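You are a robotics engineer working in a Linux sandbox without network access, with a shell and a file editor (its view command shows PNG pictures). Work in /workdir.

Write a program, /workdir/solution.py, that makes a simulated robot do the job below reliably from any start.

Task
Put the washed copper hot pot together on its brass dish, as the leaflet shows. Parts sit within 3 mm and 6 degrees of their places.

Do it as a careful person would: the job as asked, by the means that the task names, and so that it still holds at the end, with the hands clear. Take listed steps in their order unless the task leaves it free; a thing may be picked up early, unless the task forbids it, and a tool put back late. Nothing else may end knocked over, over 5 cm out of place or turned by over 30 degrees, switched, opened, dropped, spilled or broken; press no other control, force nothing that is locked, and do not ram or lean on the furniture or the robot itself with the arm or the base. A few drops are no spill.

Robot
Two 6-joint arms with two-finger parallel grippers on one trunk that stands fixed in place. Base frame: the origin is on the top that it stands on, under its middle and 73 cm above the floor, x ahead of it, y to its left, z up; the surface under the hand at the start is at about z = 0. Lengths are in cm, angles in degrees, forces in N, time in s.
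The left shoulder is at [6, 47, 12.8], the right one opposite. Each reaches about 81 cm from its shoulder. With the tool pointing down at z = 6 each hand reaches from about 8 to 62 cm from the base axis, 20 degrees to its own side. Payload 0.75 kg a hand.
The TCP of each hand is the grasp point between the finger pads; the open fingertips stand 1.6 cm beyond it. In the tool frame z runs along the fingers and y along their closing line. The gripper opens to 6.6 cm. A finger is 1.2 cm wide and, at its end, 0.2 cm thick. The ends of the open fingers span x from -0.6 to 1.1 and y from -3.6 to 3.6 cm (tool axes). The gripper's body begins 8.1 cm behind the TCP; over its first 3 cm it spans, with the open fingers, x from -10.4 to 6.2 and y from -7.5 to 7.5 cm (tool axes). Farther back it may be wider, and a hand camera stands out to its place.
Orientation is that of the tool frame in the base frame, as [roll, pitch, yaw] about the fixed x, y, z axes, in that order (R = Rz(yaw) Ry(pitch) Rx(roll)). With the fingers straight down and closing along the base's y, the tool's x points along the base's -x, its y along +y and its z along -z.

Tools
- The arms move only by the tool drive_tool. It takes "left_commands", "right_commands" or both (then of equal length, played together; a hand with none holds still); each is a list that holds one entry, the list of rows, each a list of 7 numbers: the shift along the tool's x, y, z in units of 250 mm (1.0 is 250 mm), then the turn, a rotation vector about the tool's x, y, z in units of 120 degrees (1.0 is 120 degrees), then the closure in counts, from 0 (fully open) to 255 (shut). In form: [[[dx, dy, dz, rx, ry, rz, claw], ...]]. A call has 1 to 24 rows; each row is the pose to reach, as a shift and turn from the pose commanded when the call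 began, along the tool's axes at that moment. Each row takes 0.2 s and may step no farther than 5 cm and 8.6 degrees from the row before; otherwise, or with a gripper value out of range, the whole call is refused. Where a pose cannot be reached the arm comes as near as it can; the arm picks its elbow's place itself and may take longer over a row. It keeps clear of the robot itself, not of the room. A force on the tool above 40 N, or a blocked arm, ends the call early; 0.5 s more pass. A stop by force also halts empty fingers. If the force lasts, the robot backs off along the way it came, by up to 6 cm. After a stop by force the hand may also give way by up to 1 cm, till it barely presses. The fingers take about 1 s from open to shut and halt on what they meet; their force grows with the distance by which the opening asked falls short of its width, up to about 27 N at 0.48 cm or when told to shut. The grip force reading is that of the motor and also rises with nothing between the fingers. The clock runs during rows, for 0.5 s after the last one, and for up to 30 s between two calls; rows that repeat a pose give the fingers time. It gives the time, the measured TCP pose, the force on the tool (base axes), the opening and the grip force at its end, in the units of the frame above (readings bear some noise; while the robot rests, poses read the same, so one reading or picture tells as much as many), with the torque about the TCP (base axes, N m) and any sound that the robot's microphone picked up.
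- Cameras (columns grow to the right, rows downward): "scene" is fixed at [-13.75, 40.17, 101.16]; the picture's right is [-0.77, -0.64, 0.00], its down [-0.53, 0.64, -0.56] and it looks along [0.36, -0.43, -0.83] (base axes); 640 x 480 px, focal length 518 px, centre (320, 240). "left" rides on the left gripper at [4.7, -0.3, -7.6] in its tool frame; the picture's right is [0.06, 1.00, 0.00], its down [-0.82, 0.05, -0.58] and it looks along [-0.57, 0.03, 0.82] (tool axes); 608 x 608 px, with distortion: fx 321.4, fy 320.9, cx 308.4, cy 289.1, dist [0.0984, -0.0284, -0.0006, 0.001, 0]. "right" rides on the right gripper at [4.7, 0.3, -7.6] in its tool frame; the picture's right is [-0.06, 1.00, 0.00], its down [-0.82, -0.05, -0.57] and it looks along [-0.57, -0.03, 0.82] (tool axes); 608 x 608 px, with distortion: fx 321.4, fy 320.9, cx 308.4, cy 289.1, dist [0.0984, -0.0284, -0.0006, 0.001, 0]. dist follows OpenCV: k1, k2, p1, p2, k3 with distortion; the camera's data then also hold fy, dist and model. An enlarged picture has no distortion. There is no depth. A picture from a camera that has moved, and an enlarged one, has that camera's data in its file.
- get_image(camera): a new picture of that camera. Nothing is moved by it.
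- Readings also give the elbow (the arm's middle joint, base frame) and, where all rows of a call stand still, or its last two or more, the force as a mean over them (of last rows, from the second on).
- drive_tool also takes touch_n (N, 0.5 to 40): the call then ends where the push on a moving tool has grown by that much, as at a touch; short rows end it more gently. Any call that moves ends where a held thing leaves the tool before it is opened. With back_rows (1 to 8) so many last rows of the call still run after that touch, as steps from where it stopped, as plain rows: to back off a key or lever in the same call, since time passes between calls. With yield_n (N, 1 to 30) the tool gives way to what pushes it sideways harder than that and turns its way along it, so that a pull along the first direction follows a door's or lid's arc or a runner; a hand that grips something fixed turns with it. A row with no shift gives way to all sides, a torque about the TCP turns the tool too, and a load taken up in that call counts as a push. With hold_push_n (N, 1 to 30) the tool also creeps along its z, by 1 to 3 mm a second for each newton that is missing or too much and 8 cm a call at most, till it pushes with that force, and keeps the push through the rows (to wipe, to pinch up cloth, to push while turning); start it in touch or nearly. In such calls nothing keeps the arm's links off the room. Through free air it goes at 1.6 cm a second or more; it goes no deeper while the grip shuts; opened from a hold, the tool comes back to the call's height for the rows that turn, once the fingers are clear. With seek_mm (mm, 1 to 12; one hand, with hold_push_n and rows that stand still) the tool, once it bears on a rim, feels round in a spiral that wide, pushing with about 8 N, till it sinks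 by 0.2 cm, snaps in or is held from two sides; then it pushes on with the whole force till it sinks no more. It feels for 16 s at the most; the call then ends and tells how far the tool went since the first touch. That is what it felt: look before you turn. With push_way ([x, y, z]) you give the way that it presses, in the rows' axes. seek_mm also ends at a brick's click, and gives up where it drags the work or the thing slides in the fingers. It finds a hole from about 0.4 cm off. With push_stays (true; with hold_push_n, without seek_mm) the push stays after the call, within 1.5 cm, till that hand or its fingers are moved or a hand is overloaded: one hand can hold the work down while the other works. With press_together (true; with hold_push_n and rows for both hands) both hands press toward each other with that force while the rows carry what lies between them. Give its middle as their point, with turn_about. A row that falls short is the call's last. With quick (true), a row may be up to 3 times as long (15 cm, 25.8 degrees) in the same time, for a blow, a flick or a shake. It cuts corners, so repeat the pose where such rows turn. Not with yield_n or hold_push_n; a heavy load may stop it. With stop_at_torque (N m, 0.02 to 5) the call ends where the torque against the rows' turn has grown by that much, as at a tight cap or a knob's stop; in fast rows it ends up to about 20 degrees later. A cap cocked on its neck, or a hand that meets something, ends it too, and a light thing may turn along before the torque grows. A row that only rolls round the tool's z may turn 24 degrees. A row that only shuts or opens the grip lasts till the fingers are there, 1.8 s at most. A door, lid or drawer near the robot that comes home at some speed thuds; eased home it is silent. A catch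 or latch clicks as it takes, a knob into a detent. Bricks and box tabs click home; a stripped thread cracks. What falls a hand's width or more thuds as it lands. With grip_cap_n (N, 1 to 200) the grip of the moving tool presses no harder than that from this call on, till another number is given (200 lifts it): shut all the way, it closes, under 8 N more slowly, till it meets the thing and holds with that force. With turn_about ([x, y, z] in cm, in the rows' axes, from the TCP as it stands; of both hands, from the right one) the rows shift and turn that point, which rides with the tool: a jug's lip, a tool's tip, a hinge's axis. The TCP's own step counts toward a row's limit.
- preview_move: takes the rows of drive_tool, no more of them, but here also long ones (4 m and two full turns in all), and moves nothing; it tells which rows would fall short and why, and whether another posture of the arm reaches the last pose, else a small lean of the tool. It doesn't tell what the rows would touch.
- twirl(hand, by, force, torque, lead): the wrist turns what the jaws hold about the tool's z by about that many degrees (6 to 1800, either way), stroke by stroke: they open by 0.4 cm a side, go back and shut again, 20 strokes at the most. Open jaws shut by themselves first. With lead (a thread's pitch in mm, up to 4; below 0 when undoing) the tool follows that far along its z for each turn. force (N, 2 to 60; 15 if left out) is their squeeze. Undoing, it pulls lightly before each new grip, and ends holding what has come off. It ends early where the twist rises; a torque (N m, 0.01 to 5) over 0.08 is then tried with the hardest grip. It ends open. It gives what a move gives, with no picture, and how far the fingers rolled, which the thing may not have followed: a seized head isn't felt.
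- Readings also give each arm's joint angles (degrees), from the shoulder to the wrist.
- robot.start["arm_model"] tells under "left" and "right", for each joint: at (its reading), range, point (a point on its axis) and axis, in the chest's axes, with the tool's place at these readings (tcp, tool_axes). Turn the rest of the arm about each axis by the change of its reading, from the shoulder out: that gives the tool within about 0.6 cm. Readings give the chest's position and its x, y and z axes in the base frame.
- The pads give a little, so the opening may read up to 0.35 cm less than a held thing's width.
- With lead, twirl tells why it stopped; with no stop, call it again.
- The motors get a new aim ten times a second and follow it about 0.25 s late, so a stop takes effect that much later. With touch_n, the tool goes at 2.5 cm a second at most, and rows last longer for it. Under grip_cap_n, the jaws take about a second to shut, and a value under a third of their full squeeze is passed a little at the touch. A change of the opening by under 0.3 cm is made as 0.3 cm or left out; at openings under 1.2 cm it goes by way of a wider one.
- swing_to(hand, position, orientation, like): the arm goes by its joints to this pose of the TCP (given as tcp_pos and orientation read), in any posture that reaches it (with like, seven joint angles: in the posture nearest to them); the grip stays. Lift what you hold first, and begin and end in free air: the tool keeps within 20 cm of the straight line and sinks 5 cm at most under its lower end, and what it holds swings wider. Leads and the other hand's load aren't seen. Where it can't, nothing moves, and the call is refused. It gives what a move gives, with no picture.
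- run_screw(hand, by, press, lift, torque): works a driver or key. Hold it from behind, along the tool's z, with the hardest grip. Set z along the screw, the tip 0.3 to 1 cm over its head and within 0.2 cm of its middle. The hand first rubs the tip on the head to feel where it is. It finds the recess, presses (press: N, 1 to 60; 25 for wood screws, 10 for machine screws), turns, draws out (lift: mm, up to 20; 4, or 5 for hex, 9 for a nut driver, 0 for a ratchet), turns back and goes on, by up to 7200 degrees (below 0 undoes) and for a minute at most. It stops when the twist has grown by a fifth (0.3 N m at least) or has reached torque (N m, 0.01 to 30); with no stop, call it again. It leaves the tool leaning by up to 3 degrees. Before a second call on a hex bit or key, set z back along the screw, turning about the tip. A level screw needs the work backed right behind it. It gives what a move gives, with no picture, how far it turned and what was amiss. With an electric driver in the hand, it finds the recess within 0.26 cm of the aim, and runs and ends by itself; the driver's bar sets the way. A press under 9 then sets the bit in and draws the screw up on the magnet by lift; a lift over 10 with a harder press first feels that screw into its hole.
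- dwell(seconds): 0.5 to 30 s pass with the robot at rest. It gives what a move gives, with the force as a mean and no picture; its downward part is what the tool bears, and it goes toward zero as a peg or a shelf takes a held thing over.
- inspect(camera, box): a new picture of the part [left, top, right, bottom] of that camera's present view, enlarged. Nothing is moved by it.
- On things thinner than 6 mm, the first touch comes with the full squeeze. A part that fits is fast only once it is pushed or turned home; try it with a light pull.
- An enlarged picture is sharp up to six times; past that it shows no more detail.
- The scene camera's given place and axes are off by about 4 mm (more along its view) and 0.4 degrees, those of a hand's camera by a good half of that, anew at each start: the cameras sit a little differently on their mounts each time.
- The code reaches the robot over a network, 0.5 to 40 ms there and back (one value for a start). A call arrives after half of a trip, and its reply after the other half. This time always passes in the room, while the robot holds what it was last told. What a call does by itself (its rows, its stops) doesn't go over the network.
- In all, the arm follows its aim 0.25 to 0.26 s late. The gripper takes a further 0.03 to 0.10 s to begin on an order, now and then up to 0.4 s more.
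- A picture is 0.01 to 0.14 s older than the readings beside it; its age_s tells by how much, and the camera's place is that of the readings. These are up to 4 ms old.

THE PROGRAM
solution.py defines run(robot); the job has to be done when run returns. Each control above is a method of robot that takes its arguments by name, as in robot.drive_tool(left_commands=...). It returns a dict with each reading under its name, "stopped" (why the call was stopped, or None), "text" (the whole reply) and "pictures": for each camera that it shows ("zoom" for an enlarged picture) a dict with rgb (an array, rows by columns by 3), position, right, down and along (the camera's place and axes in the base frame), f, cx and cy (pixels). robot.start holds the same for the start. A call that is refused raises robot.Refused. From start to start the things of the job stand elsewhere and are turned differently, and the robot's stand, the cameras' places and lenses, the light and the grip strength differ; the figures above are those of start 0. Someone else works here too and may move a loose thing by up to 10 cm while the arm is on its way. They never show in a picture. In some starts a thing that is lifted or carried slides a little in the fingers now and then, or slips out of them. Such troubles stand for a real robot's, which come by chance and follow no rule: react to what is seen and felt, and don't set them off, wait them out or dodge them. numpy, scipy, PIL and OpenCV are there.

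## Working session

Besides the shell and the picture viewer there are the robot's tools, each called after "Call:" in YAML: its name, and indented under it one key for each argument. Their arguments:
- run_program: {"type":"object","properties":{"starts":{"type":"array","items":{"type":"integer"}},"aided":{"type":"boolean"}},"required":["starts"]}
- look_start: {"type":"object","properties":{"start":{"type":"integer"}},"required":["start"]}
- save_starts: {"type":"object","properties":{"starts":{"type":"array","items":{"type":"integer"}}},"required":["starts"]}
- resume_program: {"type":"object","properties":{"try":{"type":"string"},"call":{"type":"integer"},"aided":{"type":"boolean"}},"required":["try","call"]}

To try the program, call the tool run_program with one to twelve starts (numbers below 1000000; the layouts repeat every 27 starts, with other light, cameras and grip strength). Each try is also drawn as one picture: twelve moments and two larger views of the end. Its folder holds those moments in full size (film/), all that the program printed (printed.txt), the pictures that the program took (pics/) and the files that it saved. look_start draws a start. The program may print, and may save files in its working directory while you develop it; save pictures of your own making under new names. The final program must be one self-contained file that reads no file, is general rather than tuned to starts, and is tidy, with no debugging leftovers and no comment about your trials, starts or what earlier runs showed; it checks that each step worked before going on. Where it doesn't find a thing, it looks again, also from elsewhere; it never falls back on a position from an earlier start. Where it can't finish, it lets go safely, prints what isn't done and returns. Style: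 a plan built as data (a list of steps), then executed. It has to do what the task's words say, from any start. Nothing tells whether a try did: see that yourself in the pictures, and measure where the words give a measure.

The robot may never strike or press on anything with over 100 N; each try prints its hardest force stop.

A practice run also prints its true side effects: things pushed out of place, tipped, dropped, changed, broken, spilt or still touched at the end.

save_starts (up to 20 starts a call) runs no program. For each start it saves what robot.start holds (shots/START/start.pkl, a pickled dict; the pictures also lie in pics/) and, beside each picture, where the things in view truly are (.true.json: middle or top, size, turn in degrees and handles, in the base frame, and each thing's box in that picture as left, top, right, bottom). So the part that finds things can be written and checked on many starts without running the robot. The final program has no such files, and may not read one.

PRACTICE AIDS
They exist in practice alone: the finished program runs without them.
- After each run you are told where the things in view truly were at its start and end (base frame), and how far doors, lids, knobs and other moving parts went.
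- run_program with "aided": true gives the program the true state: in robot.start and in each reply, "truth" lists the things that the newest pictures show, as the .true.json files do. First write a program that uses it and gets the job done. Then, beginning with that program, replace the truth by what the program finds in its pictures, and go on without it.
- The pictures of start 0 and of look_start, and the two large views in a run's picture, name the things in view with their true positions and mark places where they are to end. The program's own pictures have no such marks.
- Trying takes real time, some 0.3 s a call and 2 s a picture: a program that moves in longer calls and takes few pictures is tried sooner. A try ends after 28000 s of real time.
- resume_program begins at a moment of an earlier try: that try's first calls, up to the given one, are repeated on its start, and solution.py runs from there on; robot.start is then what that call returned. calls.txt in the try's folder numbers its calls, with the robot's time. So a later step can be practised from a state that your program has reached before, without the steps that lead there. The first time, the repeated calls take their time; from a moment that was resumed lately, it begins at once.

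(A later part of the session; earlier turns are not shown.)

```bash
cd /workdir && cat src/10_geometry.py src/20_shapes.py src/25_parts.py
```

```text
"""Puts the copper hot pot together on its brass dish.

PLAN lists the steps. The parts are found by laying models of their edges on the pictures. One Gaussian belief holds
the errors of the cameras, the joints and the parts, so that each picture also corrects the arms. While one hand
lowers a part into its seat, the camera of the other watches from the side.
Lengths are in cm and angles in degrees; rotation vectors are in radians.
"""
from itertools import product
from typing import NamedTuple

import cv2
import numpy as np
from scipy.ndimage import gaussian_filter1d
from scipy.spatial import ConvexHull
from scipy.spatial.transform import Rotation

inv, norm = np.linalg.inv, np.linalg.norm
UP = np.array([0.0, 0.0, 1.0])


class Trouble(Exception):
    """A move or a check did not go as planned."""


# ---------------------------------------------------------------- geometry

def turn(vectors):
    return Rotation.from_rotvec(vectors).as_matrix()


def turn_of(R):
    return Rotation.from_matrix(R).as_rotvec()


def about(axis, degrees):
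    c, s = np.cos(np.radians(degrees)), np.sin(np.radians(degrees))
    R, i, j = np.zeros(np.shape(c) + (3, 3)), (axis + 1) % 3, (axis + 2) % 3
    R[..., axis, axis], R[..., i, i], R[..., i, j], R[..., j, i], R[..., j, j] = 1, c, -s, s, c
    return R


def pose(R=np.eye(3), p=(0, 0, 0)):
    T = np.zeros(np.broadcast_shapes(np.shape(R)[:-2], np.shape(p)[:-1]) + (4, 4))
    T[..., :3, :3], T[..., :3, 3], T[..., 3, 3] = R, p, 1
    return T


def apply(T, points):
    shift = T[:3, 3] if T.ndim == 2 else T[..., None, :3, 3]
    return np.asarray(points, float) @ T[..., :3, :3].swapaxes(-1, -2) + shift


def unit(v):
    v = np.asarray(v, float)
    return v / np.maximum(norm(v, axis=-1, keepdims=True), 1e-12)


def shifted(T, shift):
    return pose(T[..., :3, :3], T[..., :3, 3] + shift)


def nudged(T, step):
    """T after a shift and a turn about its own origin, both in the outer axes."""
    return pose(turn(step[..., 3:]) @ T[:3, :3], T[:3, 3] + step[..., :3])


def step_between(A, B):
    return np.concatenate([B[..., :3, 3] - A[..., :3, 3], turn_of(B[..., :3, :3] @ A[..., :3, :3].swapaxes(-1, -2))], -1)


def angle(a, b):
    return float(np.degrees(np.arccos(np.clip(unit(a) @ unit(b), -1, 1))))


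def heading(v):
    return float(np.degrees(np.arctan2(v[1], v[0])))


def wrap(degrees, period=360):
    return (degrees + period / 2) % period - period / 2


def swing(a, b):
    """The shortest turn from direction a to direction b."""
    return turn(unit(np.cross(a, b)) * np.radians(angle(a, b)))


def spread(shift, tilt, yaw=None):
    """Covariance of a pose from its standard deviations in cm and degrees."""
    turns = np.radians([tilt, tilt, tilt if yaw is None else yaw])
    return np.diag(np.r_[np.broadcast_to(shift, 3), turns] ** 2)


def lever(arm):
    """Maps a step of a frame to the step of a frame that rides on it at that offset."""
    M = np.eye(6)
    M[:3, 3:] = np.cross(arm, np.eye(3))
    return M


# ---------------------------------------------------------------- shapes

class Lathe:
    """A turned body: a closed profile of (radius, height), optionally cut off below y = cut."""
    CELL, RIM = 0.05, 10.0

    def __init__(self, profile, at=(0, 0), cut=-np.inf, soft=()):
        self.profile, self.cut = np.array(profile, float), cut
        self.at = np.array([*at, 0.0])
        self.creases = [i for i, (r, _) in enumerate(profile) if r > 0 and i not in soft]
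        cells = np.rint((self.profile + [0, self.RIM]) / self.CELL).astype(np.int32)
        outside = np.ones(cells.max(axis=0)[::-1] + int(self.RIM / self.CELL), np.uint8)
        self.field = cv2.distanceTransform(cv2.fillPoly(outside, [cells], 0), cv2.DIST_L2, 5) * self.CELL

    def distance(self, points):
        x, y, z = np.moveaxis(points - self.at, -1, 0)
        rows, columns = self.field.shape
        row = ((z + self.RIM) / self.CELL + 0.5).clip(0, rows - 1).astype(int)
        column = (np.hypot(x, y) / self.CELL + 0.5).clip(0, columns - 1).astype(int)
        return np.hypot(self.field[row, column], np.maximum(self.cut - y, 0))

    def faces(self):
        return self.profile, np.roll(self.profile, -1, axis=0)

    def hit(self, points, eye):
        """Distance from each point to the last surface on its way to the eye, or 0."""
        a, b = self.faces()
        rise = np.where(abs(b[:, 1] - a[:, 1]) < 1e-3, 1e-3, b[:, 1] - a[:, 1])
        slope = (b[:, 0] - a[:, 0]) / rise
        p, d = (points - self.at).T[:, :, None], unit(eye - points).T[:, :, None]
        rho = a[:, 0] + slope * (p[2] - a[:, 1])
        qa = d[0] ** 2 + d[1] ** 2 - (slope * d[2]) ** 2 + 1e-12
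        qb = p[0] * d[0] + p[1] * d[1] - rho * slope * d[2]
        disc = qb ** 2 - qa * (p[0] ** 2 + p[1] ** 2 - rho ** 2)
        t = (-qb + np.sqrt(abs(disc)) * np.array([1, -1])[:, None, None]) / qa
        along = (p[2] + t * d[2] - a[:, 1]) / rise
        real = (disc > 0) & (along >= 0) & (along <= 1) & (p[1] + t * d[1] > self.cut)
        return np.where(real, t, 0).max(axis=(0, 2)).clip(0)

    @staticmethod
    def rings(corners, gap):
        """Points and tangents on the circles through those corners of the profile."""
        points, tangents = [], []
        for r, z in corners:
            phi = np.linspace(0, 2 * np.pi, int(2 * np.pi * r / gap) + 6, endpoint=False)
            points.append(np.c_[r * np.cos(phi), r * np.sin(phi), np.full(len(phi), z)])
            tangents.append(np.c_[-np.sin(phi), np.cos(phi), 0 * phi])
        return points, tangents

    def edges(self, eye, gap):
        """Points and tangents on the creases and on the outline as seen from the eye."""
        points, tangents = self.rings(self.profile[self.creases], gap)
        e = eye - self.at
        for a, b in zip(*self.faces()):
            count = int(norm(b - a) / gap + 0.5)
            if b[1] - a[1] < 0.3 or a[0] == 0 or not count:
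                continue
            cosine = (a[0] + (b[0] - a[0]) / (b[1] - a[1]) * (e[2] - a[1])) / (norm(e[:2]) + 1e-9)
            for side in (-1, 1) if abs(cosine) < 0.98 else ():
                phi = np.arctan2(e[1], e[0]) + side * np.arccos(cosine)
                A, B = (np.array([r * np.cos(phi), r * np.sin(phi), z]) for r, z in (a, b))
                points.append(A + np.outer((np.arange(count) + 0.5) / count, B - A))
                tangents.append(np.tile(unit(B - A), (count, 1)))
        points, tangents = np.vstack(points), np.vstack(tangents)
        keep = points[:, 1] > self.cut
        return points[keep] + self.at, tangents[keep]

    def skin(self):
        """A sparse cloud of points on the body's outside."""
        hull = self.profile[ConvexHull(self.profile).vertices]
        corners = [c for i, c in enumerate(hull) if not i or norm(hull[:i] - c, axis=1).min() > 0.8]
        points = np.vstack(self.rings(corners, 3.0)[0])
        return points[points[:, 1] > self.cut - 0.5] + self.at


class Shape:
    """Turned bodies, with straight edges and round bars, each given by its two ends."""
    BAR = 0.37

    def __init__(self, lathes, lines=(), bars=()):
        self.lathes = lathes
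        self.lines, self.bars = (np.reshape(ends, (-1, 2, 3)) for ends in (lines, bars))
        self.round = not len(lines)
        self.skin = np.vstack([body.skin() for body in lathes] + [*self.lines, *self.bars])
        self.radius = np.hypot(*self.skin[:, :2].T).max()
        self.middle = (self.skin.min(axis=0) + self.skin.max(axis=0)) / 2
        if self.round:
            self.middle[:2] = 0
        self.span = norm(self.skin - self.middle, axis=1).max()

    def distance(self, points):
        bars = [norm(points - (a + b) / 2, axis=-1) - norm(b - a) / 2 - self.BAR for a, b in self.bars]
        return np.min([body.distance(points) for body in self.lathes] + bars, axis=0)

    def hides(self, points, eye):
        way = unit(eye - points)
        ahead = ((self.middle - points) * way).sum(axis=1).clip(0)
        hidden = norm(points + ahead[:, None] * way - self.middle, axis=1) < self.span + 0.5
        if hidden.any():
            hidden[hidden] = sum(body.hit(points[hidden], eye) > 0.07 for body in self.lathes) > 0
        return hidden

    def edges(self, eye, gap):
        found = [body.edges(eye, gap) for body in self.lathes]
        for a, b in self.lines:
            count = int(norm(b - a) / gap * 1.5) + 1
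            found.append((a + np.outer((np.arange(count) + 0.5) / count, b - a), np.tile(unit(b - a), (count, 1))))
        points, tangents = (np.vstack(column) for column in zip(*found))
        seen = ~self.hides(points, eye)
        return points[seen], tangents[seen]


class Block:
    """The convex hull of some corners."""

    def __init__(self, corners):
        self.planes = ConvexHull(np.array(corners, float)).equations

    def hides(self, points, eye):
        start = points @ self.planes[:, :3].T + self.planes[:, 3] - 0.1
        rate = (eye - points) @ self.planes[:, :3].T + 1e-12
        t = -start / rate
        enter = np.where(rate < 0, t, 0).max(axis=1).clip(0)
        return enter < np.where(rate > 0, t, 1).min(axis=1).clip(None, 1)


class Balls:
    """Spheres, as rows of centre and radius."""

    def __init__(self, rows):
        self.centres, self.radii = rows[:, :3], rows[:, 3]

    def distance(self, points):
        return (norm(points[..., None, :] - self.centres, axis=-1) - self.radii).min(axis=-1)

    def hides(self, points, eye):
        way, to = unit(eye - points)[:, None], self.centres - points[:, None]
        ahead = (to * way).sum(axis=2).clip(0, norm(eye - points, axis=1)[:, None])
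        return (norm(to - ahead[..., None] * way, axis=2) < self.radii).any(axis=1)


def knob(at, top):
    return Lathe([(0, top - 1.5), (0.65, top - 1.5), (0.87, top - 1.25), (0.87, top - 0.25), (0.65, top), (0, top)],
                 at, soft=(1, 3))


def handle(side):
    bends = [(8.3, -1.77, 4.4), (9.7, -1.6, 4.73), (10.28, -1.0, 4.75), (10.28, 1.0, 4.75), (9.7, 1.6, 4.73), (8.3, 1.77, 4.4)]
    bends = [(side * x, y, z) for x, y, z in bends]
    return [bends[i:i + 2] for i in (0, 2, 4)]


SHAPES = {
    "dish": Shape([Lathe([(0, 0), (8.24, 0), (8.29, 0.08), (8.29, 1.8), (8.01, 1.8), (7.96, 1.72), (7.94, 0.6), (4.65, 0.6),
                          (4.65, 1.25), (4.42, 1.28), (4.28, 1.11), (4.28, 0.6), (3.03, 0.6), (3.03, 1.18), (2.82, 1.17),
                          (2.7, 1.03), (2.7, 0.6), (0, 0.6)])]),
    "pan": Shape([Lathe([(0, 0), (2.48, 0), (2.6, 0.12), (2.6, 2.6), (2.3, 2.6), (2.2, 2.5), (2.2, 0.4), (0, 0.4)])]),
    "grate": Shape([Lathe([(0, 0), (1.95, 0), (2.1, 0.17), (2.1, 0.8), (2.8, 0.8), (2.8, 1.6), (0, 1.6)])]),
    "pedestal": Shape([Lathe([(3.77, 0), (4.17, 0), (4.17, 2.1), (4.17, 4.0), (4.17, 5.97), (3.92, 5.99), (3.77, 5.83),
                              (3.77, 4.0), (3.77, 2.1)])]),
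    "pot": Shape([Lathe([(3.15, 0), (3.62, 0), (3.62, 0.78), (4.4, 0.8), (6.53, 1.22), (7.76, 2.66), (8.19, 5.4),
                         (8.42, 5.47), (8.45, 5.73), (7.85, 5.73), (7.42, 2.89), (6.34, 1.59), (2.73, 1.19), (2.48, 5.35),
                         (2.97, 5.33), (2.98, 5.73), (2.32, 5.73), (2.23, 9.94), (1.92, 9.93), (2.44, 0.79), (3.15, 0.79)],
                        soft=(3, 5, 6))],
                 bars=handle(1) + handle(-1)),
    "lid": Shape([Lathe([(2.57, 0.65), (3.3, 0.65), (3.3, 0), (3.6, 0), (3.6, 0.65), (7.2, 0.65), (7.2, 0), (7.55, 0),
                         (7.55, 0.65), (8.5, 0.65), (8.5, 1.0), (2.57, 1.0)], cut=0.3), knob((0, 5.0), 3.0)],
                 lines=[((s * 2.57, 0.3, z), (s * 8.5, 0.3, z)) for s in (-1, 1) for z in (0.65, 1.0)]),
    "pipe": Shape([Lathe([(2.4, 0), (2.7, 0), (2.69, 2.22), (2.68, 2.62), (2.23, 2.65), (2.22, 6.61), (1.97, 6.62),
                          (1.9, 6.5), (1.9, 2.3), (2.4, 2.3)])]),
    "damper": Shape([Lathe([(0, 0), (1.65, 0), (1.8, 0.17), (1.8, 0.8), (2.5, 0.8), (2.5, 1.2), (0, 1.2)]),
                     knob((0, 0), 3.2)]),
}
FINGER_EDGES = Shape([], [np.multiply(ends, (1, side, 1)) for side in (1, -1) for ends in (
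    ((0.78, 3.3, 1.6), (-0.2, 3.32, 1.6)), ((0.8, 3.45, 1.6), (1.43, 4.7, -1.4)), ((-0.19, 3.3, 1.6), (-1.12, 3.3, -4.0)))])


class Look(NamedTuple):
    """How a part is told from other things."""
    colour: str
    share: float            # the share of its outline that has that colour
    sure: float             # the likeness from which a match counts
    tilts: tuple = (0,)     # how it may lean on the board's edge
    plain: tuple = None     # radius and height of a face that is evenly lit
    faint: float = 0.3      # the least support that its edges find in the shade of a hand


LOOKS = {
    "dish": Look("brass", 0.6, 0.5),
    "pan": Look("black", 0.6, 0.56, (0, -14), faint=0.19),
    "grate": Look("black", 0.6, 0.6, (0, -14), (2.3, 1.6), faint=0.23),
    "pedestal": Look("copper", 0.45, 0.51),
    "pot": Look("copper", 0.12, 0.45),
    "lid": Look("copper", 0.55, 0.54),
    "pipe": Look("copper", 0.6, 0.57, (0, -14)),
    "damper": Look("brass", 0.3, 0.5, (0, -14, -28)),
}


class Load(NamedTuple):
    """The postures in which an arm bears a weight with ease."""
    bend: float = 48.0      # a straighter elbow feels its own friction as a large force
    reach: float = np.inf   # farther out, the shoulder hardly lifts it


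class Grip(NamedTuple):
    """How a part is pinched, in its own frame."""
    low: float      # height of the fingertips over the part's foot
    deep: float     # how far the fingertips go past the pinch
    width: float    # the opening on the part
    room: float     # the opening before and after
    at: tuple = (0, 0)
    wall: float = 0.0   # the radius of a wall that is pinched
    load: Load = Load()


GRIPS = {
    "pan": Grip(1.1, 0.8, 5.0, 6.6),
    "grate": Grip(0.45, 0.8, 5.49, 6.6),
    "pedestal": Grip(3.9, 1.1, 0.4, 2.0, wall=3.95),
    "pot": Grip(7.4, 1.4, 4.55, 6.6, load=Load(66, 50)),
    "lid": Grip(1.4, 0.8, 1.7, 3.4, at=(0, 5.0)),
    "pipe": Grip(4.0, 1.4, 4.4, 6.6),
    "damper": Grip(1.6, 0.8, 1.68, 3.4),
}


class Step(NamedTuple):
    """A part goes on another."""
    part: str
    on: str
    rise: float         # how high it sits there
    high: float         # how far over that it arrives
    low: float          # and is lined up
    aside: float = 0.0  # how far from the middle it arrives
    yaw: float = None   # its turn, where that matters


PLAN = [
    Step("pan", "dish", 0.6, 3.2, 1.0),
    Step("grate", "pan", 1.8, 3.2, 1.25),
    Step("pedestal", "dish", 0.6, 5.6, 1.1),
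    Step("pot", "pedestal", 5.21, 3.2, 1.25),
    Step("lid 1", "pot", 5.1, 6.4, 1.3, aside=1.5, yaw=0),
    Step("lid 2", "pot", 5.1, 6.4, 1.3, aside=1.5, yaw=180),
    Step("pipe", "pot", 7.75, 4.5, 2.7),
    Step("damper", "pipe", 5.8, 3.0, 1.25),
]
```

```bash
cd /workdir && cat src/30_vision.py src/40_belief.py src/50_arm.py
```

```text
# ---------------------------------------------------------------- vision

def camera_pose(data):
    return pose(Rotation.from_matrix(np.c_[data["right"], data["down"], data["along"]]).as_matrix(), data["position"])


class Picture:
    """A pinhole picture with its camera's pose as the robot reads it."""

    def __init__(self, data):
        self.pose = camera_pose(data)
        self.focal = np.array([data["f"], data.get("fy", data["f"])], float)
        self.centre = np.array([data["cx"], data["cy"]], float) - 0.5
        self.rgb = np.ascontiguousarray(data["rgb"], np.uint8)
        if data.get("dist") is not None:
            K, cropped = (np.r_[np.c_[np.diag(self.focal * k), self.centre], [[0, 0, 1]]] for k in (1, 1.1))
            self.rgb = cv2.undistort(self.rgb, K, np.asarray(data["dist"], float), None, cropped)
            self.focal *= 1.1
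        self.size = np.array(self.rgb.shape[1::-1])
        self.smooth = cv2.GaussianBlur(self.rgb.astype(np.float32), (0, 0), 0.9)
        self.dx, self.dy = (cv2.Sobel(self.smooth, cv2.CV_32F, i, 1 - i, scale=1 / 8) for i in (1, 0))
        coarse = self.smooth[::4, ::4].reshape(-1, 3) + 3
        self.white = np.median(coarse[coarse.sum(axis=1) >= np.percentile(coarse.sum(axis=1), 65)], axis=0)
        self.maps = {}
        self.grain = max(0.15, float(np.median(norm(self.dx[::3, ::3], axis=2))))

    def project(self, points):
        """Pixels of points given in the camera's frame."""
        return points[..., :2] / np.maximum(points[..., 2:], 0.5) * self.focal + self.centre

    def inside(self, pixels, border=3):
        return np.all((pixels > border) & (pixels < self.size - 1 - border), axis=-1)

    @staticmethod
    def sample(image, pixels):
        pixels = pixels.astype(np.float32)
        return cv2.remap(image, pixels[..., 0], pixels[..., 1], cv2.INTER_LINEAR)

    def tints(self, pixels):
        """Redness, yellowness and lightness against the picture's white."""
        r, g, b = np.moveaxis(np.log((self.sample(self.smooth, pixels) + 3) / self.white), -1, 0)
        return r - g, g - b, (r + g + b) / 3

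    def peaks(self, pixels, normals, reach):
        """Strength (0 to 1) and exact offset of the edges that cross each pixel's normal.

        In a grainy picture the edges of a large outline are averaged over a longer run."""
        run = np.arange(-6, 7, 2) if self.grain > 0.8 and np.ptp(pixels, axis=0).max() > 120 else (-2, 0, 2)
        offsets = np.arange(-reach - 1, reach + 2)
        line = pixels[:, None] + offsets[:, None] * normals[:, None]
        sides = normals[:, None, ::-1] * [1, -1]
        dx, dy = (sum(self.sample(d, line + k * sides) for k in run) / len(run) for d in (self.dx, self.dy))
        nx, ny = normals.T[:, :, None, None]
        across, lengthwise = norm(dx * nx + dy * ny, axis=2), norm(dx * ny - dy * nx, axis=2)
        before, here, after = across[:, :-2], across[:, 1:-1], across[:, 2:]
        floor = 2.6 * self.grain / np.sqrt(len(run)) + 0.012 * self.sample(self.smooth, line[:, 1:-1]).mean(axis=2)
        clear = np.maximum(here - 2.0 * lengthwise[:, 1:-1] - 0.5 * floor, 0)
        strength = clear / (clear + floor) * ((here > before) & (here >= after))
        exact = offsets[1:-1] + (0.5 * (after - before) / np.maximum(2 * here - before - after, 1e-6)).clip(-0.5, 0.5)
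        return strength, exact


def screened(points, eye, screens):
    """Which points are hidden from the eye by any of those (body, pose)."""
    hidden = np.zeros(len(points), bool)
    for screen, S in screens:
        if not hidden.all():
            hidden[~hidden] = screen.hides(apply(inv(S), points[~hidden]), apply(inv(S), eye))
    return hidden


def outline(picture, camera, shape, T, screens=(), count=420):
    """The visible edge points of a shape at T: pixels, normals, their motion per step of T, and their share."""
    view = inv(camera) @ T
    eye = inv(view)[:3, 3]
    gap = max(shape.radius * 22 / count, 3 * view[2, 3] / picture.focal[0])
    points, tangents = shape.edges(eye, gap)
    local = apply(view, points)
    pixels = picture.project(local)
    seen = picture.inside(pixels) & (local[:, 2] > 2)
    seen[seen] = ~screened(apply(T, points[seen]), camera[:3, 3], screens)
    points, tangents, local, pixels = points[seen], tangents[seen], local[seen], pixels[seen]
    way = unit(picture.project(local + 0.01 * tangents @ view[:3, :3].T) - pixels)
    normals = way[:, ::-1] * [1, -1]
    rate = normals * picture.focal / local[:, 2:]
    shift = np.c_[rate, -(rate * local[:, :2]).sum(axis=1) / local[:, 2]] @ camera[:3, :3].T
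    return pixels, normals, np.c_[shift, np.cross(points @ T[:3, :3].T, shift)], seen.sum() / max(len(seen), 1)


class Fit(NamedTuple):
    """A shape's pose in one picture, as seen from the assumed camera pose."""
    T: np.ndarray
    info: np.ndarray = np.zeros((6, 6))
    support: float = 0.0    # how well its visible edges lie on those of the picture
    count: int = 0          # the number of visible edge points
    share: float = 0.0      # their share of all that face the camera

    def good(self, need=0.3):
        return self.support > need and self.count >= 25


def pull(strength, exact, motion, step, width):
    """Weight and offset of the edge that draws each point, after the points moved by step."""
    pulls = strength * np.exp(-0.5 * ((exact - (motion @ step)[:, None]) / width) ** 2)
    best = pulls.argmax(axis=1)
    rows = np.arange(len(best))
    return pulls[rows, best], exact[rows, best]


def climb(strength, exact, motion, prior, mean, step, widths):
    for width in widths:
        weight, offset = pull(strength, exact, motion, step, width)
        weighted = motion.T * weight / (2 * width) ** 2
        step = np.linalg.solve(weighted @ motion + prior, weighted @ offset + prior @ mean)
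    return step


def search(strength, motion, mean, cov, reach, rng):
    """Steps that put many points on edges, by sampling that narrows down round the best ones."""
    rows = np.arange(len(motion))[::max(1, len(motion) // 160)]
    root, prior = np.linalg.cholesky(cov), inv(cov)
    steps = np.vstack([np.zeros(6), mean, mean + rng.normal(size=(1500, 6)) @ root.T])
    widest = max(1.5, reach / 9)
    for width in np.geomspace(widest, 1.2, 5):
        field = (gaussian_filter1d(strength[rows], width, axis=1) * width * 2.5).clip(0, 1)
        at = np.rint(steps @ motion[rows].T + reach).clip(0, 2 * reach).astype(int)
        score = field[np.arange(len(rows)), at].mean(axis=1)
        score -= 0.004 * np.einsum("ni,ij,nj->n", steps - mean, prior, steps - mean)
        best = steps[np.argsort(-score)[:40]]
        near = np.linalg.cholesky(inv(motion[rows].T @ motion[rows] / len(rows) / (0.6 * width) ** 2 + 3 * prior))
        steps = np.vstack([best, np.repeat(best, 25, axis=0) + rng.normal(size=(1000, 6)) @ near.T])
    return best[[0, 4, 12, 30]]


def fit(picture, camera, shape, guess, cov, screens=(), scales=(1, 0.4, 0)):
    """Lays the shape's edges on those of the picture, near the guess with that covariance."""
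    rng, prior, T = np.random.default_rng(0), inv(cov), guess
    for scale in scales:
        pixels, normals, motion, share = outline(picture, camera, shape, T, screens)
        if len(pixels) < 12:
            return Fit(guess)
        if shape.round:
            motion[:, 3:] -= np.outer(motion[:, 3:] @ T[:3, 2], T[:3, 2])
        mean = step_between(T, guess)
        wander = np.sqrt(np.einsum("ni,ij,nj->n", motion, cov, motion).mean())
        reach = int(np.clip(3 * wander * scale + 6, 6, 60))
        strength, exact = picture.peaks(pixels, normals, reach)
        starts = [np.zeros(6)]
        if scale:
            starts += list(search(strength, motion, mean * (scale == 1), cov * scale ** 2, reach, rng))
        steps = [climb(strength, exact, motion, prior, mean, s, (2, 1.5, 1.2, 1, 1, 1)) for s in starts]
        step = max(steps, key=lambda s: pull(strength, exact, motion, s, 1.0)[0].mean()
                   - 0.004 * (s - mean) @ prior @ (s - mean))
        T = nudged(T, step)
    weight = pull(strength, exact, motion, step, 1.0)[0]
    return Fit(T, motion.T * weight @ motion / 2.0 ** 2, float(weight.mean()), len(weight), share)


# ---------------------------------------------------------------- belief

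class Belief:
    """One Gaussian over the errors of all frames: cameras, joints and things."""

    def __init__(self):
        self.cov, self.frames = np.zeros((0, 0)), []

    def enrol(self, frame):
        self.frames.append(frame)
        self.cov = np.pad(self.cov, (0, 6))
        return slice(len(self.cov) - 6, len(self.cov))

    @staticmethod
    def relation(frame, viewer):
        """How a step of the frame, as the viewer sees it, depends on the errors."""
        return frame.dependence() - lever(frame.T[:3, 3] - viewer.T[:3, 3]) @ viewer.dependence()

    def doubt(self, frame, viewer):
        H = self.relation(frame, viewer)
        return H @ self.cov @ H.T

    def learn(self, frame, viewer, prior, step, info):
        """Takes in that the frame was seen a step away from where it was expected with that prior."""
        gain = self.cov @ self.relation(frame, viewer).T @ inv(prior)
        self.update(gain, step, prior - inv(inv(prior) + info))

    def impose(self, frame, step, noise, viewer=None):
        """Takes in that the frame lies a step away, on the table or as the viewer sees it."""
        H = self.relation(frame, viewer) if viewer else frame.dependence()
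        total = H @ self.cov @ H.T + noise
        self.update(self.cov @ H.T @ inv(total), step, total)

    def update(self, gain, step, shrink):
        self.cov -= gain @ shrink @ gain.T
        self.cov = (self.cov + self.cov.T) / 2
        for each in self.frames:
            each.correct(gain[each.slot] @ step)


class Frame:
    """A pose that rides on a parent frame, or on the table, and whose error is part of the belief."""

    def __init__(self, belief, local, cov, parent=None):
        self.belief, self.slot = belief, belief.enrol(self)
        self.reset(local, cov, parent)

    def reset(self, local, cov, parent=None):
        self.local, self.parent = local, parent
        self.loosen(cov, keep=0)

    def loosen(self, cov, keep=1):
        self.belief.cov[self.slot] *= keep
        self.belief.cov[:, self.slot] *= keep
        self.belief.cov[self.slot, self.slot] += cov

    @property
    def T(self):
        return self.parent.T @ self.local if self.parent else self.local

    def spin(self, degrees):
        """Turns the frame about its own z and leaves what rides on it in place."""
        self.local = self.local @ pose(about(2, degrees))
        for each in self.belief.frames:
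            if each.parent is self:
                each.local = pose(about(2, -degrees)) @ each.local

    def freedom(self):
        return np.eye(6)

    def correct(self, step):
        self.local = nudged(self.local, step)

    def dependence(self):
        J, R = np.zeros((6, len(self.belief.cov))), np.eye(3)
        if self.parent:
            P = self.parent.T
            R = P[:3, :3]
            J = lever(R @ self.local[:3, 3]) @ self.parent.dependence()
        J[:, self.slot] += np.kron(np.eye(2), R) @ self.freedom()
        return J


# ---------------------------------------------------------------- arms

OPEN = 6.6
FINGERTIP = np.array([0.28, 0, 1.6])
DOWN = np.diag([-1.0, 1.0, -1.0])
FLANGE = about(1, 90)
JOINT_RANGE = np.array([[-135, 135], [-70, 70], [16, 158], [-110, 110], [15, 123], [-171, 171]], float)
JOINT_OFFSETS = np.array([1.2, 0.8, 1.0, 2.5, 1.5, 3.0])
JOINT_PLAY = np.array([0.27, 1.6, -0.65, 0.22, 0.45, 0.25])
FADE = (1, 0.85, 0.85, 0.65, 0.65, 0.35, 0.35, 0, 0)
SLACK = spread(0.15, 0.35)
FINGER = np.array([(x, y, z) for z, xs, thick in ((1.6, (-0.25, 0.8), 0.2), (-4.5, (-1.3, 2.1), 2.7), (-8.1, (-1.4, 2.0), 2.6))
                   for x in xs for y in (0, thick)])
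FINGER_BALLS = np.array([(-0.05, 0.12, 1.35, 0.25), (0.6, 0.12, 1.35, 0.25), (-0.05, 0.35, 0.4, 0.45), (0.65, 0.35, 0.4, 0.45),
                         (-0.05, 0.6, -0.9, 0.65), (0.75, 0.6, -0.9, 0.65), (0, 0.95, -2.6, 1.0), (0.8, 0.95, -2.6, 1.0),
                         (0.3, 1.3, -5.0, 2.0), (0.3, 1.3, -7.3, 2.0)])
HAND_BALLS = np.array([(x, y, -10.2, 2.8) for x in (-4, 0, 3.6) for y in (-5, 0, 5)]
                      + [(-8.2, y, -10.4, 3.0) for y in (-2.5, 2.5)]
                      + [(5.2, 0, -8.8, 2.6), (-7, 0, -14, 3.8), (0, 0, -14, 4.8), (0, 0, -18, 4.5)])
LINK_BALLS = np.array([(0.5, 0, 4.5), (0.75, 0, 4.5), (1, 0, 5), (1, 0.2, 4), (1, 0.4, 4), (1, 0.6, 4), (1, 0.8, 4), (1, 1, 4.5)])


class Linkage(Frame):
    """An arm's six joints, in degrees. Their errors are the offsets of the true angles from the read ones."""

    def __init__(self, belief, lengths, parent):
        super().__init__(belief, np.eye(4), np.diag(JOINT_OFFSETS ** 2), parent)
        self.lengths, self.read, self.offsets = lengths, np.zeros(6), np.zeros(6)

    def forward(self, q):
        """The tool's pose, the elbow and the wrist, from the shoulder."""
        q = np.moveaxis(q, -1, 0)
        upper = about(2, q[0]) @ about(1, q[1])
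        fore = upper @ about(1, q[2] - 90)
        hand = fore @ about(0, q[3]) @ about(1, q[4]) @ about(0, q[5])
        elbow = upper[..., 2] * self.lengths[0]
        wrist = elbow + fore[..., 0] * self.lengths[1]
        return pose(hand @ FLANGE, wrist + hand[..., 0] * self.lengths[2]), elbow, wrist

    def inverse(self, T):
        def arccos(value):
            return np.degrees(np.arccos(np.clip(value, -1, 1)))

        def arctan(y, x):
            return np.degrees(np.arctan2(y, x))

        a, b, c = self.lengths
        wrist = T[..., :3, 3] - c * T[..., :3, 2]
        d = norm(wrist, axis=-1)
        azimuth = arctan(wrist[..., 1], wrist[..., 0])
        shoulder = arccos(wrist[..., 2] / d) - arccos((a * a + d * d - b * b) / (2 * a * d))
        bend = arccos((d * d - a * a - b * b) / (2 * a * b))
        M = (about(2, azimuth) @ about(1, shoulder + bend - 90)).swapaxes(-1, -2) @ T[..., :3, :3] @ FLANGE.T
        return np.stack([azimuth, shoulder, bend, arctan(M[..., 1, 0], -M[..., 2, 0]), arccos(M[..., 0, 0]),
                         arctan(M[..., 0, 1], M[..., 0, 2])], -1)

    def freedom(self):
        return step_between(self.local, self.forward(self.read + self.offsets + 0.01 * np.eye(6))[0]).T / 0.01

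    def correct(self, step):
        self.offsets = self.offsets + step
        self.local = self.forward(self.read + self.offsets)[0]


class Arm:
    """Drives one hand to true poses, making up for the joints' offsets and friction."""

    def __init__(self, robot, belief, side):
        self.robot, self.side, self.held = robot, side, None
        start, model = robot.start, robot.start["arm_model"][side]
        points = np.array([model["point"][i] for i in (1, 3, 5)] + [model["tcp"]])
        self.shoulder = pose(p=points[0] + start["chest position"])
        self.base = Frame(belief, self.shoulder, spread(0.4, 0.3))
        self.joints = Linkage(belief, norm(np.diff(points, axis=0), axis=1), self.base)
        self.tool = Frame(belief, np.eye(4), SLACK, self.joints)
        self.note(start)
        self.mount = inv(self.reading) @ camera_pose(start["pictures"][side])
        self.camera = Frame(belief, self.mount, spread(0.2, 0.25), self.tool)
        self.aim, self.sag, self.trials, self.claw = self.joints.read, np.zeros(6), 0, 0

    def note(self, reply):
        """Takes in the readings of a reply."""
        R = Rotation.from_euler("xyz", reply[self.side + "_orientation"], degrees=True).as_matrix()
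        self.reading, self.opening = pose(R, reply[self.side + "_tcp_pos"]), reply[self.side + "_opening"]
        read = self.joints.inverse(inv(self.shoulder) @ self.reading)
        keep = np.exp(-norm(read - self.joints.read) / 30)
        self.tool.local = nudged(np.eye(4), keep * step_between(np.eye(4), self.tool.local))
        self.tool.loosen((1 - keep ** 2) * SLACK, keep)
        self.joints.read = read
        self.joints.correct(0)

    def solve(self, poses):
        """The joint readings at which the tool truly has those poses."""
        return self.joints.inverse(inv(self.base.T) @ poses @ inv(self.tool.local)) - self.joints.offsets

    @property
    def load(self):
        return self.held.grip.load if self.held else Load()

    def stretch(self, q, load, ease=0):
        """The cost of an elbow that is too straight for the load, less an ease, and of a hand too far out."""
        T, _, wrist = self.joints.forward(q)
        reach = (norm(T[..., :2, 3], axis=-1) + norm(wrist[..., :2], axis=-1)) / 2
        return ((load.bend - ease - q[..., 2]).clip(0) / 6) ** 2 + ((reach - load.reach).clip(0) / 1.2) ** 2

    def strain(self, q, load=Load(), ease=0):
        """How awkward a posture is with that load; infinite beyond the joints' ranges."""
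        room = np.minimum(q - JOINT_RANGE[:, 0], JOINT_RANGE[:, 1] - q)
        cost = (6 * np.exp(-room.clip(0) / [5, 5, 14, 15, 9, 10])).sum(axis=-1) + (abs(q[..., 3]) + abs(q[..., 5])) / 200
        return np.where((room > 0).all(axis=-1), cost + self.stretch(q, load, ease), np.inf)

    def overstretched(self, q):
        """Whether the elbow is so straight that its friction would stop the arm with what it holds."""
        return q[..., 2] < (self.load.bend - 24 if self.held else JOINT_RANGE[2, 0])

    def balls(self, q, opening):
        """Centres and radii of spheres round the fingers, the hand and the links, in that order."""
        T, elbow, wrist = self.joints.forward(q + self.joints.offsets)
        finger = FINGER_BALLS + [0, opening / 2, 0, 0]
        hand = np.vstack([finger, finger * [1, -1, 1, 1], HAND_BALLS])
        links = LINK_BALLS[:, :1] * elbow[..., None, :] + LINK_BALLS[:, 1:2] * (wrist - elbow)[..., None, :]
        centres = apply(self.base.T, np.concatenate([apply(T, hand[:, :3]), links], axis=-2))
        return centres, np.r_[hand[:, 3], LINK_BALLS[:, 2]]

    def body(self, first=0):
        return Balls(np.column_stack(self.balls(self.joints.read, self.opening))[first:])

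    def fingers(self):
        return [(Block((FINGER + [0, self.opening / 2, 0]) * [1, side, 1]), self.tool.T) for side in (1, -1)]

    def send(self, aims):
        """Plays joint aims as rows and returns whether they ran through. Raises if the hand lost what it held."""
        rows = inv(self.joints.forward(self.aim)[0]) @ self.joints.forward(aims)[0]
        rows = np.c_[rows[:, :3, 3] / 25, np.degrees(turn_of(rows[:, :3, :3])) / 120]
        commands = [[[*map(float, row), self.claw] for row in rows]]
        try:
            reply = self.robot.drive_tool(**{self.side + "_commands": commands})
        except self.robot.Refused as refusal:
            raise Trouble(f"a move of the {self.side} arm was refused: {refusal}")
        self.note(reply)
        short = "out of reach" in reply["text"]
        self.aim = self.joints.read if short or reply["stopped"] else aims[-1]
        if self.held and not self.holds(self.held):
            raise Trouble(f"the {self.held.name} left the fingers")
        if short:
            raise Trouble(f"a pose was out of the {self.side} arm's reach")
        return not reply["stopped"]

    def holds(self, thing):
        return abs(self.opening - thing.grip.width) < 0.3

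    @staticmethod
    def effort(steps):
        """The number of brisk rows that steps take."""
        return np.maximum(norm(steps[..., :3], axis=-1) / 3.0, np.degrees(norm(steps[..., 3:], axis=-1)) / 5.5)

    def play(self, path, tremor=0, stalls=3):
        """Sends joint angles with sag and tremor added. Goes on more calmly after a stop that friction explains."""
        tremor = np.broadcast_to(tremor, len(path))
        aims = np.vstack([self.aim, path + self.sag + np.outer(tremor, JOINT_PLAY)])
        poses = self.joints.forward(aims)[0]
        counts = np.ceil(self.effort(step_between(poses[:-1], poses[1:])) / 1.5).clip(1).astype(int)
        aims = np.array([a + (b - a) * (k + 1) / n for a, b, n in zip(aims, aims[1:], counts) for k in range(n)])
        if not all(map(self.send, np.array_split(aims, -(-len(aims) // 24)))):
            if not stalls or self.joints.read[2] > self.load.bend + 5:
                raise Trouble(f"the {self.side} arm was stopped on its way")
            reached = norm(path - self.joints.read, axis=1).argmin()
            self.play(path[reached:], tremor[reached:] / 2, stalls - 1)

    def follow(self, poses):
        """Goes through true tool poses, one a row."""
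        for part in np.array_split(self.solve(poses), -(-len(poses) // 22)):
            self.play(part)
            lag, self.trials = self.aim - self.joints.read, 0
            self.sag = self.sag.clip(lag - abs(JOINT_PLAY), lag + abs(JOINT_PLAY)).clip(-4, 4)

    def line(self, goal, pace):
        step = step_between(self.tool.T, goal)
        count = int(self.effort(step) / pace) + 1
        return nudged(self.tool.T, np.outer(np.arange(1, count + 1) / count, step))

    def glide(self, goal, pace):
        """A slow straight move with a fading tremor, which keeps friction from holding the joints off their aims."""
        path = self.solve(self.line(goal, pace))
        tremor = np.r_[np.ones(len(path) - 1), FADE]
        tremor[-2::-2] *= -1
        self.play(path[np.arange(len(tremor)).clip(0, len(path) - 1)], tremor)

    def settle(self, goal, point=(0, 0, 0), within=0.1, tries=6):
        """Closes in on a pose through free air, learning the sag, until that point of the tool is in place."""
        for _ in range(tries):
            miss = apply(goal, point) - apply(self.tool.T, point)
            twist = np.degrees(norm(step_between(self.tool.T, goal)[3:]))
            if self.trials and norm(miss[:2]) < within and abs(miss[2]) < 2.5 * within and twist < 0.3 + 5 * within:
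                return
            self.glide(goal, 0.25)
            self.trials += 1
            self.sag = (self.sag + (self.aim - self.joints.read - self.sag) / min(self.trials, 2)).clip(-4, 4)

    def height_over(self, goal):
        return self.tool.T[2, 3] - goal[2, 3]

    def grip(self, opening):
        claw = int(round(255 * (1 - min(opening, OPEN) / OPEN)))
        if claw != self.claw or opening - self.opening > 0.3:
            self.claw = claw
            self.play(self.aim[None] - self.sag)
```

```bash
cd /workdir && cat src/60_world.py; ls runs/032_start289; tail -40 runs/032_start289/printed.txt
```

```text
# ---------------------------------------------------------------- planning

BOARD = 0.8
LEANS = np.array([-20, -10, 0, 10, 20, 30, 40, 50, 65, 80])
YAWS = np.arange(0, 360, 15)
RELAY_COST = 14.0
FIXTURES = [(Shape([Lathe([(0, 0), (wide, 0), (wide, foot), (thin, foot), (thin, high), (0, high)])]), pose(p=(x, y, 0)))
            for x, y, wide, foot, thin, high in ((-3, 0, 6.5, 7, 3.5, 60), (6, 47, 11.4, 8.8, 5, 16), (6, -47, 11.4, 8.8, 5, 16))]


class Thing(Frame):
    def __init__(self, belief, name):
        super().__init__(belief, np.eye(4), spread(1, 1))
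        self.name, self.kind = name, name.split()[0]
        self.known = self.dropped = self.in_scene = False
        self.shape, self.grip = SHAPES[self.kind], GRIPS.get(self.kind)
        self.core = 0.45 * np.ptp(self.shape.skin[:, 1])
        if self.grip:
            grip, sides = self.grip, (1, -1) if self.grip.wall else (0,)
            self.leans, side = np.array(list(product(LEANS, sides)), float).T
            sine, cosine = np.sin(np.radians(self.leans)), np.cos(np.radians(self.leans))
            pinch = np.c_[0 * side, grip.wall * side, grip.low + 0.5 * abs(sine) + grip.deep * cosine]
            tools = pose(about(1, -self.leans) @ DOWN, pinch) @ pose(p=grip.deep * UP - FINGERTIP)
            self.grasps = pose(about(2, YAWS), (*grip.at, 0)) @ tools[:, None]

    @property
    def middle(self):
        return apply(self.T, self.shape.middle)

    @property
    def last(self):
        """Where it was last known to be, if it ever was."""
        return self.middle if self.local[:3, 3].any() else None

    def spun(self, yaw):
        """A turn of the thing about the point where it is gripped."""
        pivot = pose(p=(*self.grip.at, 0))
        return pivot @ pose(about(2, yaw)) @ inv(pivot)


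def distance_from(obstacles, points):
    return np.min([shape.distance(apply(inv(T), points)) for shape, T in obstacles], axis=0)


def clearance(points, obstacles):
    """Distance from the table, from the leaflet that leans behind the work, from the robot and from the obstacles."""
    leaflet = 0.94 * (54.5 + 0.35 * points[..., 2] - points[..., 0])
    return np.min([points[..., 2], leaflet, distance_from(obstacles + FIXTURES, points)], axis=0)


def by_yaw(table):
    """A table of grasp costs, for each yaw that the thing might have."""
    return np.array([np.roll(table, -k, axis=-1) for k in range(len(YAWS))])


def cheapest(table):
    return np.unravel_index(table.argmin(), table.shape)


class Planner:
    """Chooses arms, grasps, viewpoints and routes that keep clear of everything known."""

    def __init__(self, arms, things):
        self.arms, self.things = arms, things
        self.chance, self.setbacks, self.tried = np.random.default_rng(0), 0, []

    def known(self, *skip):
        stack = self.things["dish"].known
        return [thing for thing in self.things.values()
                if thing.known and thing not in skip and (stack or not isinstance(thing.parent, Thing))]

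    def lost(self):
        return [thing for thing in self.things.values() if not thing.known]

    def obstacles(self, *skip):
        """What the arms keep clear of. That includes the stack while its dish is being searched for."""
        return [(thing.shape, thing.T) for thing in self.things.values() if thing.known and thing not in skip]

    def other(self, arm):
        return self.arms[arm is self.arms[0]]

    def grasp_costs(self, thing, T, hover, obstacles=None):
        """The cost of holding the thing at T, and at a hover from there, by arm, lean and yaw of the grasp."""
        obstacles = self.obstacles(thing) if obstacles is None else obstacles
        fingers, tables = 2 * len(FINGER_BALLS), []
        for arm in self.arms:
            cost = (np.where(thing.leans > 0, thing.leans / 28, thing.leans / 12) ** 2)[:, None] + 0 * YAWS
            for shift in hover, np.zeros(3):
                q = arm.solve(shifted(T @ thing.grasps, shift))
                cost = cost + arm.strain(q, thing.grip.load, -2 * self.setbacks) / 2
            usable = np.isfinite(cost)
            if usable.any():
                centres, radii = arm.balls(q[usable], thing.grip.room)
                room = clearance(centres, obstacles)
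                room[:, fingers:] = np.minimum(room[:, fingers:], thing.shape.distance(apply(inv(T), centres[:, fingers:]))) - 0.8
                room -= radii
                cost[usable] += np.where(room.min(axis=1) > 0.1, (1.5 * np.exp(-room.clip(0) / 0.6)).sum(axis=1), np.inf)
                own = distance_from(FIXTURES, arm.balls(q[usable], OPEN)[0]) - radii
                cost[usable] += 8 * (1.3 - own.min(axis=1)).clip(0)
            tables.append(cost)
        return np.array(tables)

    def source_costs(self, thing, T=None):
        return self.grasp_costs(thing, thing.T if T is None else T, 6 * UP)

    def seat_costs(self, thing, step, seat, obstacles=None):
        return self.grasp_costs(thing, seat, seat[:3, :3] @ [0, step.aside, step.high + 1], obstacles)

    @staticmethod
    def transfer_cost(source, target):
        return min((source + target).min(), source.min() + target.min() + 1.5 * RELAY_COST)

    def lid_costs(self, pot):
        """For each yaw of the pot at that pose, how hard the lids are to put on."""
        steps = [step for step in PLAN if step.yaw is not None]
        lids = [self.things[step.part] for step in steps]
        sources, costs = [self.source_costs(lid) for lid in lids], []
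        for T in pot @ pose(about(2, YAWS)):
            target = self.seat_costs(lids[0], steps[0], T @ pose(p=steps[0].rise * UP), [(SHAPES["pot"], T)])
            costs.append([self.transfer_cost(source, target) for source in sources])
        costs = np.minimum(costs, 200)
        return (costs + np.roll(costs[:, ::-1], len(YAWS) // 2, axis=0)).min(axis=1)

    def free_spots(self, thing):
        """Poses on the board where the thing has room, each with a cost for how cramped it is in each yaw."""
        grid = product(np.arange(20 + thing.shape.radius * 0.6, 48, 4), np.arange(-32, 33, 4), [BOARD])
        prism = np.vstack([thing.shape.skin * [1, 1, 0] + height * UP for height in (1, 4, 8)])
        prisms, obstacles = apply(thing.spun(YAWS), prism), self.obstacles(thing)
        for spot in np.array(list(grid)) - [*thing.grip.at, 0]:
            room = distance_from(obstacles, prisms + spot).min(axis=1)
            if room.max() > 1.2:
                yield pose(p=spot), np.where(room > 1.2, 5 * (3 - room).clip(0), np.inf)

    def resting_place(self, arm):
        """Where the arm can set down what it holds."""
        thing = arm.held
        free = list(self.free_spots(thing))
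        if not free:
            raise Trouble(f"no room to set the {thing.name} down")
        spots, cramped = zip(*free)
        places = np.concatenate([spot @ thing.spun(YAWS) for spot in spots])
        tools = places @ inv(thing.local)
        q = arm.solve(tools)
        cost = arm.strain(q) + arm.strain(arm.solve(shifted(tools, 4 * UP)), arm.load)
        cost += np.concatenate(cramped) + self.setbacks * self.chance.random(len(q))
        cost += 0.1 * norm(places[:, :3, 3] - thing.T[:3, 3], axis=1)
        centres, radii = arm.balls(q, thing.grip.room)
        cost += 30 * (0.5 - (clearance(centres, self.obstacles(thing)) - radii).min(axis=1)).clip(0)
        if np.isinf(cost.min()):
            raise Trouble(f"no place to set the {thing.name} down")
        return places[cost.argmin()]

    def hemmed_in(self, arm):
        centres, radii = arm.balls(arm.joints.read, arm.opening)
        everything = [(thing.shape, thing.T) for thing in self.things.values()]
        return (clearance(centres, everything) - radii).min() < 4

    def leg(self, thing, step, seat):
        """Arm, grasp and the thing's pose at the end of its next move, and whether that is its seat.

        Where no grasp suits both ends, the thing is first set down on a free spot."""
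        source = self.source_costs(thing)
        for arm, tool in self.tried:
            alike = ((thing.T @ thing.grasps)[..., :3, :3] * tool[:3, :3]).sum(axis=(2, 3)) - 3
            source[self.arms.index(arm)] += 5 * np.exp(3 * alike)
        extra = np.zeros(len(YAWS)) if step.yaw is None else np.where(YAWS, np.inf, 0)
        if thing.kind == "pot":
            extra = self.lid_costs(seat)
        targets = by_yaw(self.seat_costs(thing, step, seat)) + (extra - extra.min())[:, None, None, None]
        k, a, *grasp = index = cheapest(source + targets)
        best = (source + targets)[index], (self.arms[a], thing.grasps[tuple(grasp)], seat @ thing.spun(YAWS[k]), True)
        onward = targets.min(axis=0)
        if best[0] > source.min() + onward.min() + RELAY_COST:
            for spot, cramped in self.free_spots(thing):
                between = by_yaw(self.source_costs(thing, spot))
                total = source + between + (between + onward).min(axis=(1, 2, 3), keepdims=True)
                total += RELAY_COST + cramped[:, None, None, None] + 0.03 * norm(spot[:3, 3] - thing.T[:3, 3])
                k, a, *grasp = index = cheapest(total)
                if total[index] < best[0]:
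                    best = total[index], (self.arms[a], thing.grasps[tuple(grasp)], spot @ thing.spun(YAWS[k]), False)
        if not np.isfinite(best[0]):
            raise Trouble(f"no arm can move the {thing.name} from where it lies")
        return best[1]

    def hover(self, arm, thing, tool, clear):
        """A pose short of the grasp from which the arm's camera has the thing well in view."""
        up, back = np.array(list(product(clear + np.arange(1.5, 10, 1.5), range(-3, 13, 3)))).T
        hovers = shifted(tool, np.outer(up, UP) - np.outer(back, tool[:3, 2] * [1, 1, 0]))
        q = arm.solve(hovers)
        centres, radii = arm.balls(q, OPEN)
        ahead = unit(apply(inv(hovers @ arm.camera.local), thing.middle[None]))[:, 0, 2]
        cost = arm.strain(q) + 30 * (1 - ahead) + 0.6 * abs(up - clear - 6)
        cost += 10 * (1.5 - (clearance(centres, self.obstacles()) - radii).min(axis=1)).clip(0)
        return hovers[cost.argmin()]

    def vantages(self, arm, target, distance, elevation, screens, baseline=None):
        """Tool poses from which the arm's camera looks at the target past its own fingers, the best first."""
        home = heading(arm.shoulder[:3, 3] - target)
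        azimuth, slope, away = np.array(list(product(home + np.arange(-105, 106, 15), elevation + np.arange(-10, 31, 10),
                                                     distance * np.array([0.85, 1, 1.2, 1.45, 1.8])))).T
        back = (about(2, azimuth) @ about(1, -slope))[..., 0]
        right = unit(np.cross(back, UP))
        cameras = pose(np.stack([right, np.cross(right, back), -back], -1) @ about(0, -22), target + away[:, None] * back)
        tools = cameras @ inv(arm.camera.local)
        q = arm.solve(tools)
        cost = arm.strain(q) + 4 * away / distance + ((slope - elevation) / 15) ** 2
        if baseline is not None:
            cost += 3 * (back @ baseline) ** 2
        usable = np.flatnonzero(np.isfinite(cost))
        centres, radii = arm.balls(q[usable], OPEN)
        room = clearance(centres, self.obstacles(arm.held) + [(self.other(arm).body(), np.eye(4))]) - radii
        usable = usable[room.min(axis=1) > 4.5]
        usable = usable[np.argsort(cost[usable])[:60]]
        marks = target + np.vstack([np.zeros(3), 2 * np.eye(3), -2 * np.eye(3)[:2]])
        for i in usable:
            cost[i] += 12 * screened(marks, cameras[i, :3, 3], screens).mean()
        return tools[usable[np.argsort(cost[usable])]]

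    def route(self, arm, goal):
        """Tool poses to the goal, round the shoulder. A held thing goes upright and as low as is clear."""
        held, shoulder = arm.held, arm.shoulder[:3, 3]
        upright = DOWN
        if held:
            axis = held.local[:3, 2]
            upright = about(1, np.degrees(np.arctan2(-axis[0], -axis[2]))) @ DOWN

        def polar(T):
            azimuth = heading(T[:3, 3] - shoulder)
            M = about(2, -azimuth) @ T[:3, :3] @ upright.T
            tilt = swing(UP, M[:, 2])
            return np.array([norm((T[:3, 3] - shoulder)[:2]), azimuth, T[2, 3], heading((tilt.T @ M)[:, 0]), *turn_of(tilt)[:2]])

        def poses(stops):
            radius, azimuth, height, spin = stops.T[:4]
            R = about(2, azimuth)
            return pose(R @ turn(np.c_[stops[:, 4:], 0 * spin]) @ about(2, spin) @ upright,
                        R[..., 0] * radius[:, None] + np.c_[np.tile(shoulder[:2], (len(spin), 1)), height])

        def between(stops, places):
            return np.array([np.interp(places, np.arange(len(stops)), column) for column in stops.T]).T

        def bends(end, height, pull):
            inner = end - [pull, 0, 0, 0, 0, 0]
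            return [end, inner + [0, 0, max(height - end[2], 0), 0, 0, 0], inner + [0, 0, height - end[2], 0, 0, 0]]

        def cost(stops):
            T = poses(stops)
            rows = arm.effort(step_between(T[:-1], T[1:]))
            if not held:
                return rows.sum()
            above = ((stops[1:, 2] + stops[:-1, 2]) / 2 - lowest).clip(0)
            return rows @ (1 + 0.25 * above) + arm.stretch(arm.solve(T), arm.load, 8).max()

        first, last = polar(arm.tool.T), polar(goal)
        lowest = BOARD + 2.8 - (apply(held.local, held.shape.skin) @ upright[2]).min() if held else 17.0
        options = [np.array(bends(first, height, a) + bends(last, height, b)[::-1])
                   for height, a, b in product(lowest + np.array([0, 2, 4, 7, 10, 14, 18, 23]), *[(0, 6, 13, 22, -8)] * 2)]
        if not held or norm(goal[:3, 3] - arm.tool.T[:3, 3]) < 15:
            options.append(np.array([first, last]))
        options.sort(key=cost)
        obstacles, partner = self.obstacles(held), self.other(arm).body()
        for margin, stops in product((2.6, 1.5, 0.7, 0.3)[:3 + (self.setbacks > 1)], options):
            places = np.linspace(0, len(stops) - 1, 16 * len(stops))
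            T = poses(between(stops, places))
            gone = np.r_[0, np.cumsum(arm.effort(step_between(T[:-1], T[1:])) + 1e-6)]
            pace = 0.65 if held else 1.0
            share = np.linspace(0, 1, int(gone[-1] / pace * 1.3) + 3)
            along = gone[-1] * (share - 0.1 * np.sin(2 * np.pi * share) / np.pi)
            T = poses(between(stops, np.interp(along, gone, places)))
            q = arm.solve(T)
            excess = np.maximum(JOINT_RANGE[:, 0] - q, q - JOINT_RANGE[:, 1])
            if (excess > np.maximum(excess[0], excess[-1]).clip(0) + 3).any() or abs(np.diff(q, axis=0)).max() > 25:
                continue
            centres, radii = arm.balls(q, arm.opening)
            if held:
                centres = np.concatenate([centres, apply(T @ held.local, held.shape.skin)], axis=1)
                radii = np.r_[radii, np.zeros(len(held.shape.skin))]
            room = (np.minimum(clearance(centres, obstacles), partner.distance(centres) - 1.5) - radii).min(axis=1)
            need = np.minimum(margin, np.minimum(room[0] + 0.5 * along, room[-1] + 0.5 * (gone[-1] - along)) - 0.3)
            if (room >= need).all():
                return T[1:]
        raise Trouble(f"no clear way for the {arm.side} arm")
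calls.txt
film
film.png
fits.pkl
log.txt
pics
printed.txt
solution.py
v
, u:u + width] for k, (u, v) in zip(bins, corners)) / len(bins)
            ~~~~~~~~~~~~~~~~~~~~~~~~~~~~~~~~~~~~~~~~~~~~~~~~~~~~~~~~~~~~~~~~~~~~~~~~~~~~^~~~~~~~~~~
ZeroDivisionError: division by zero

calls 166 pics 59 wall 291 cpu 33 clock 353.2
```

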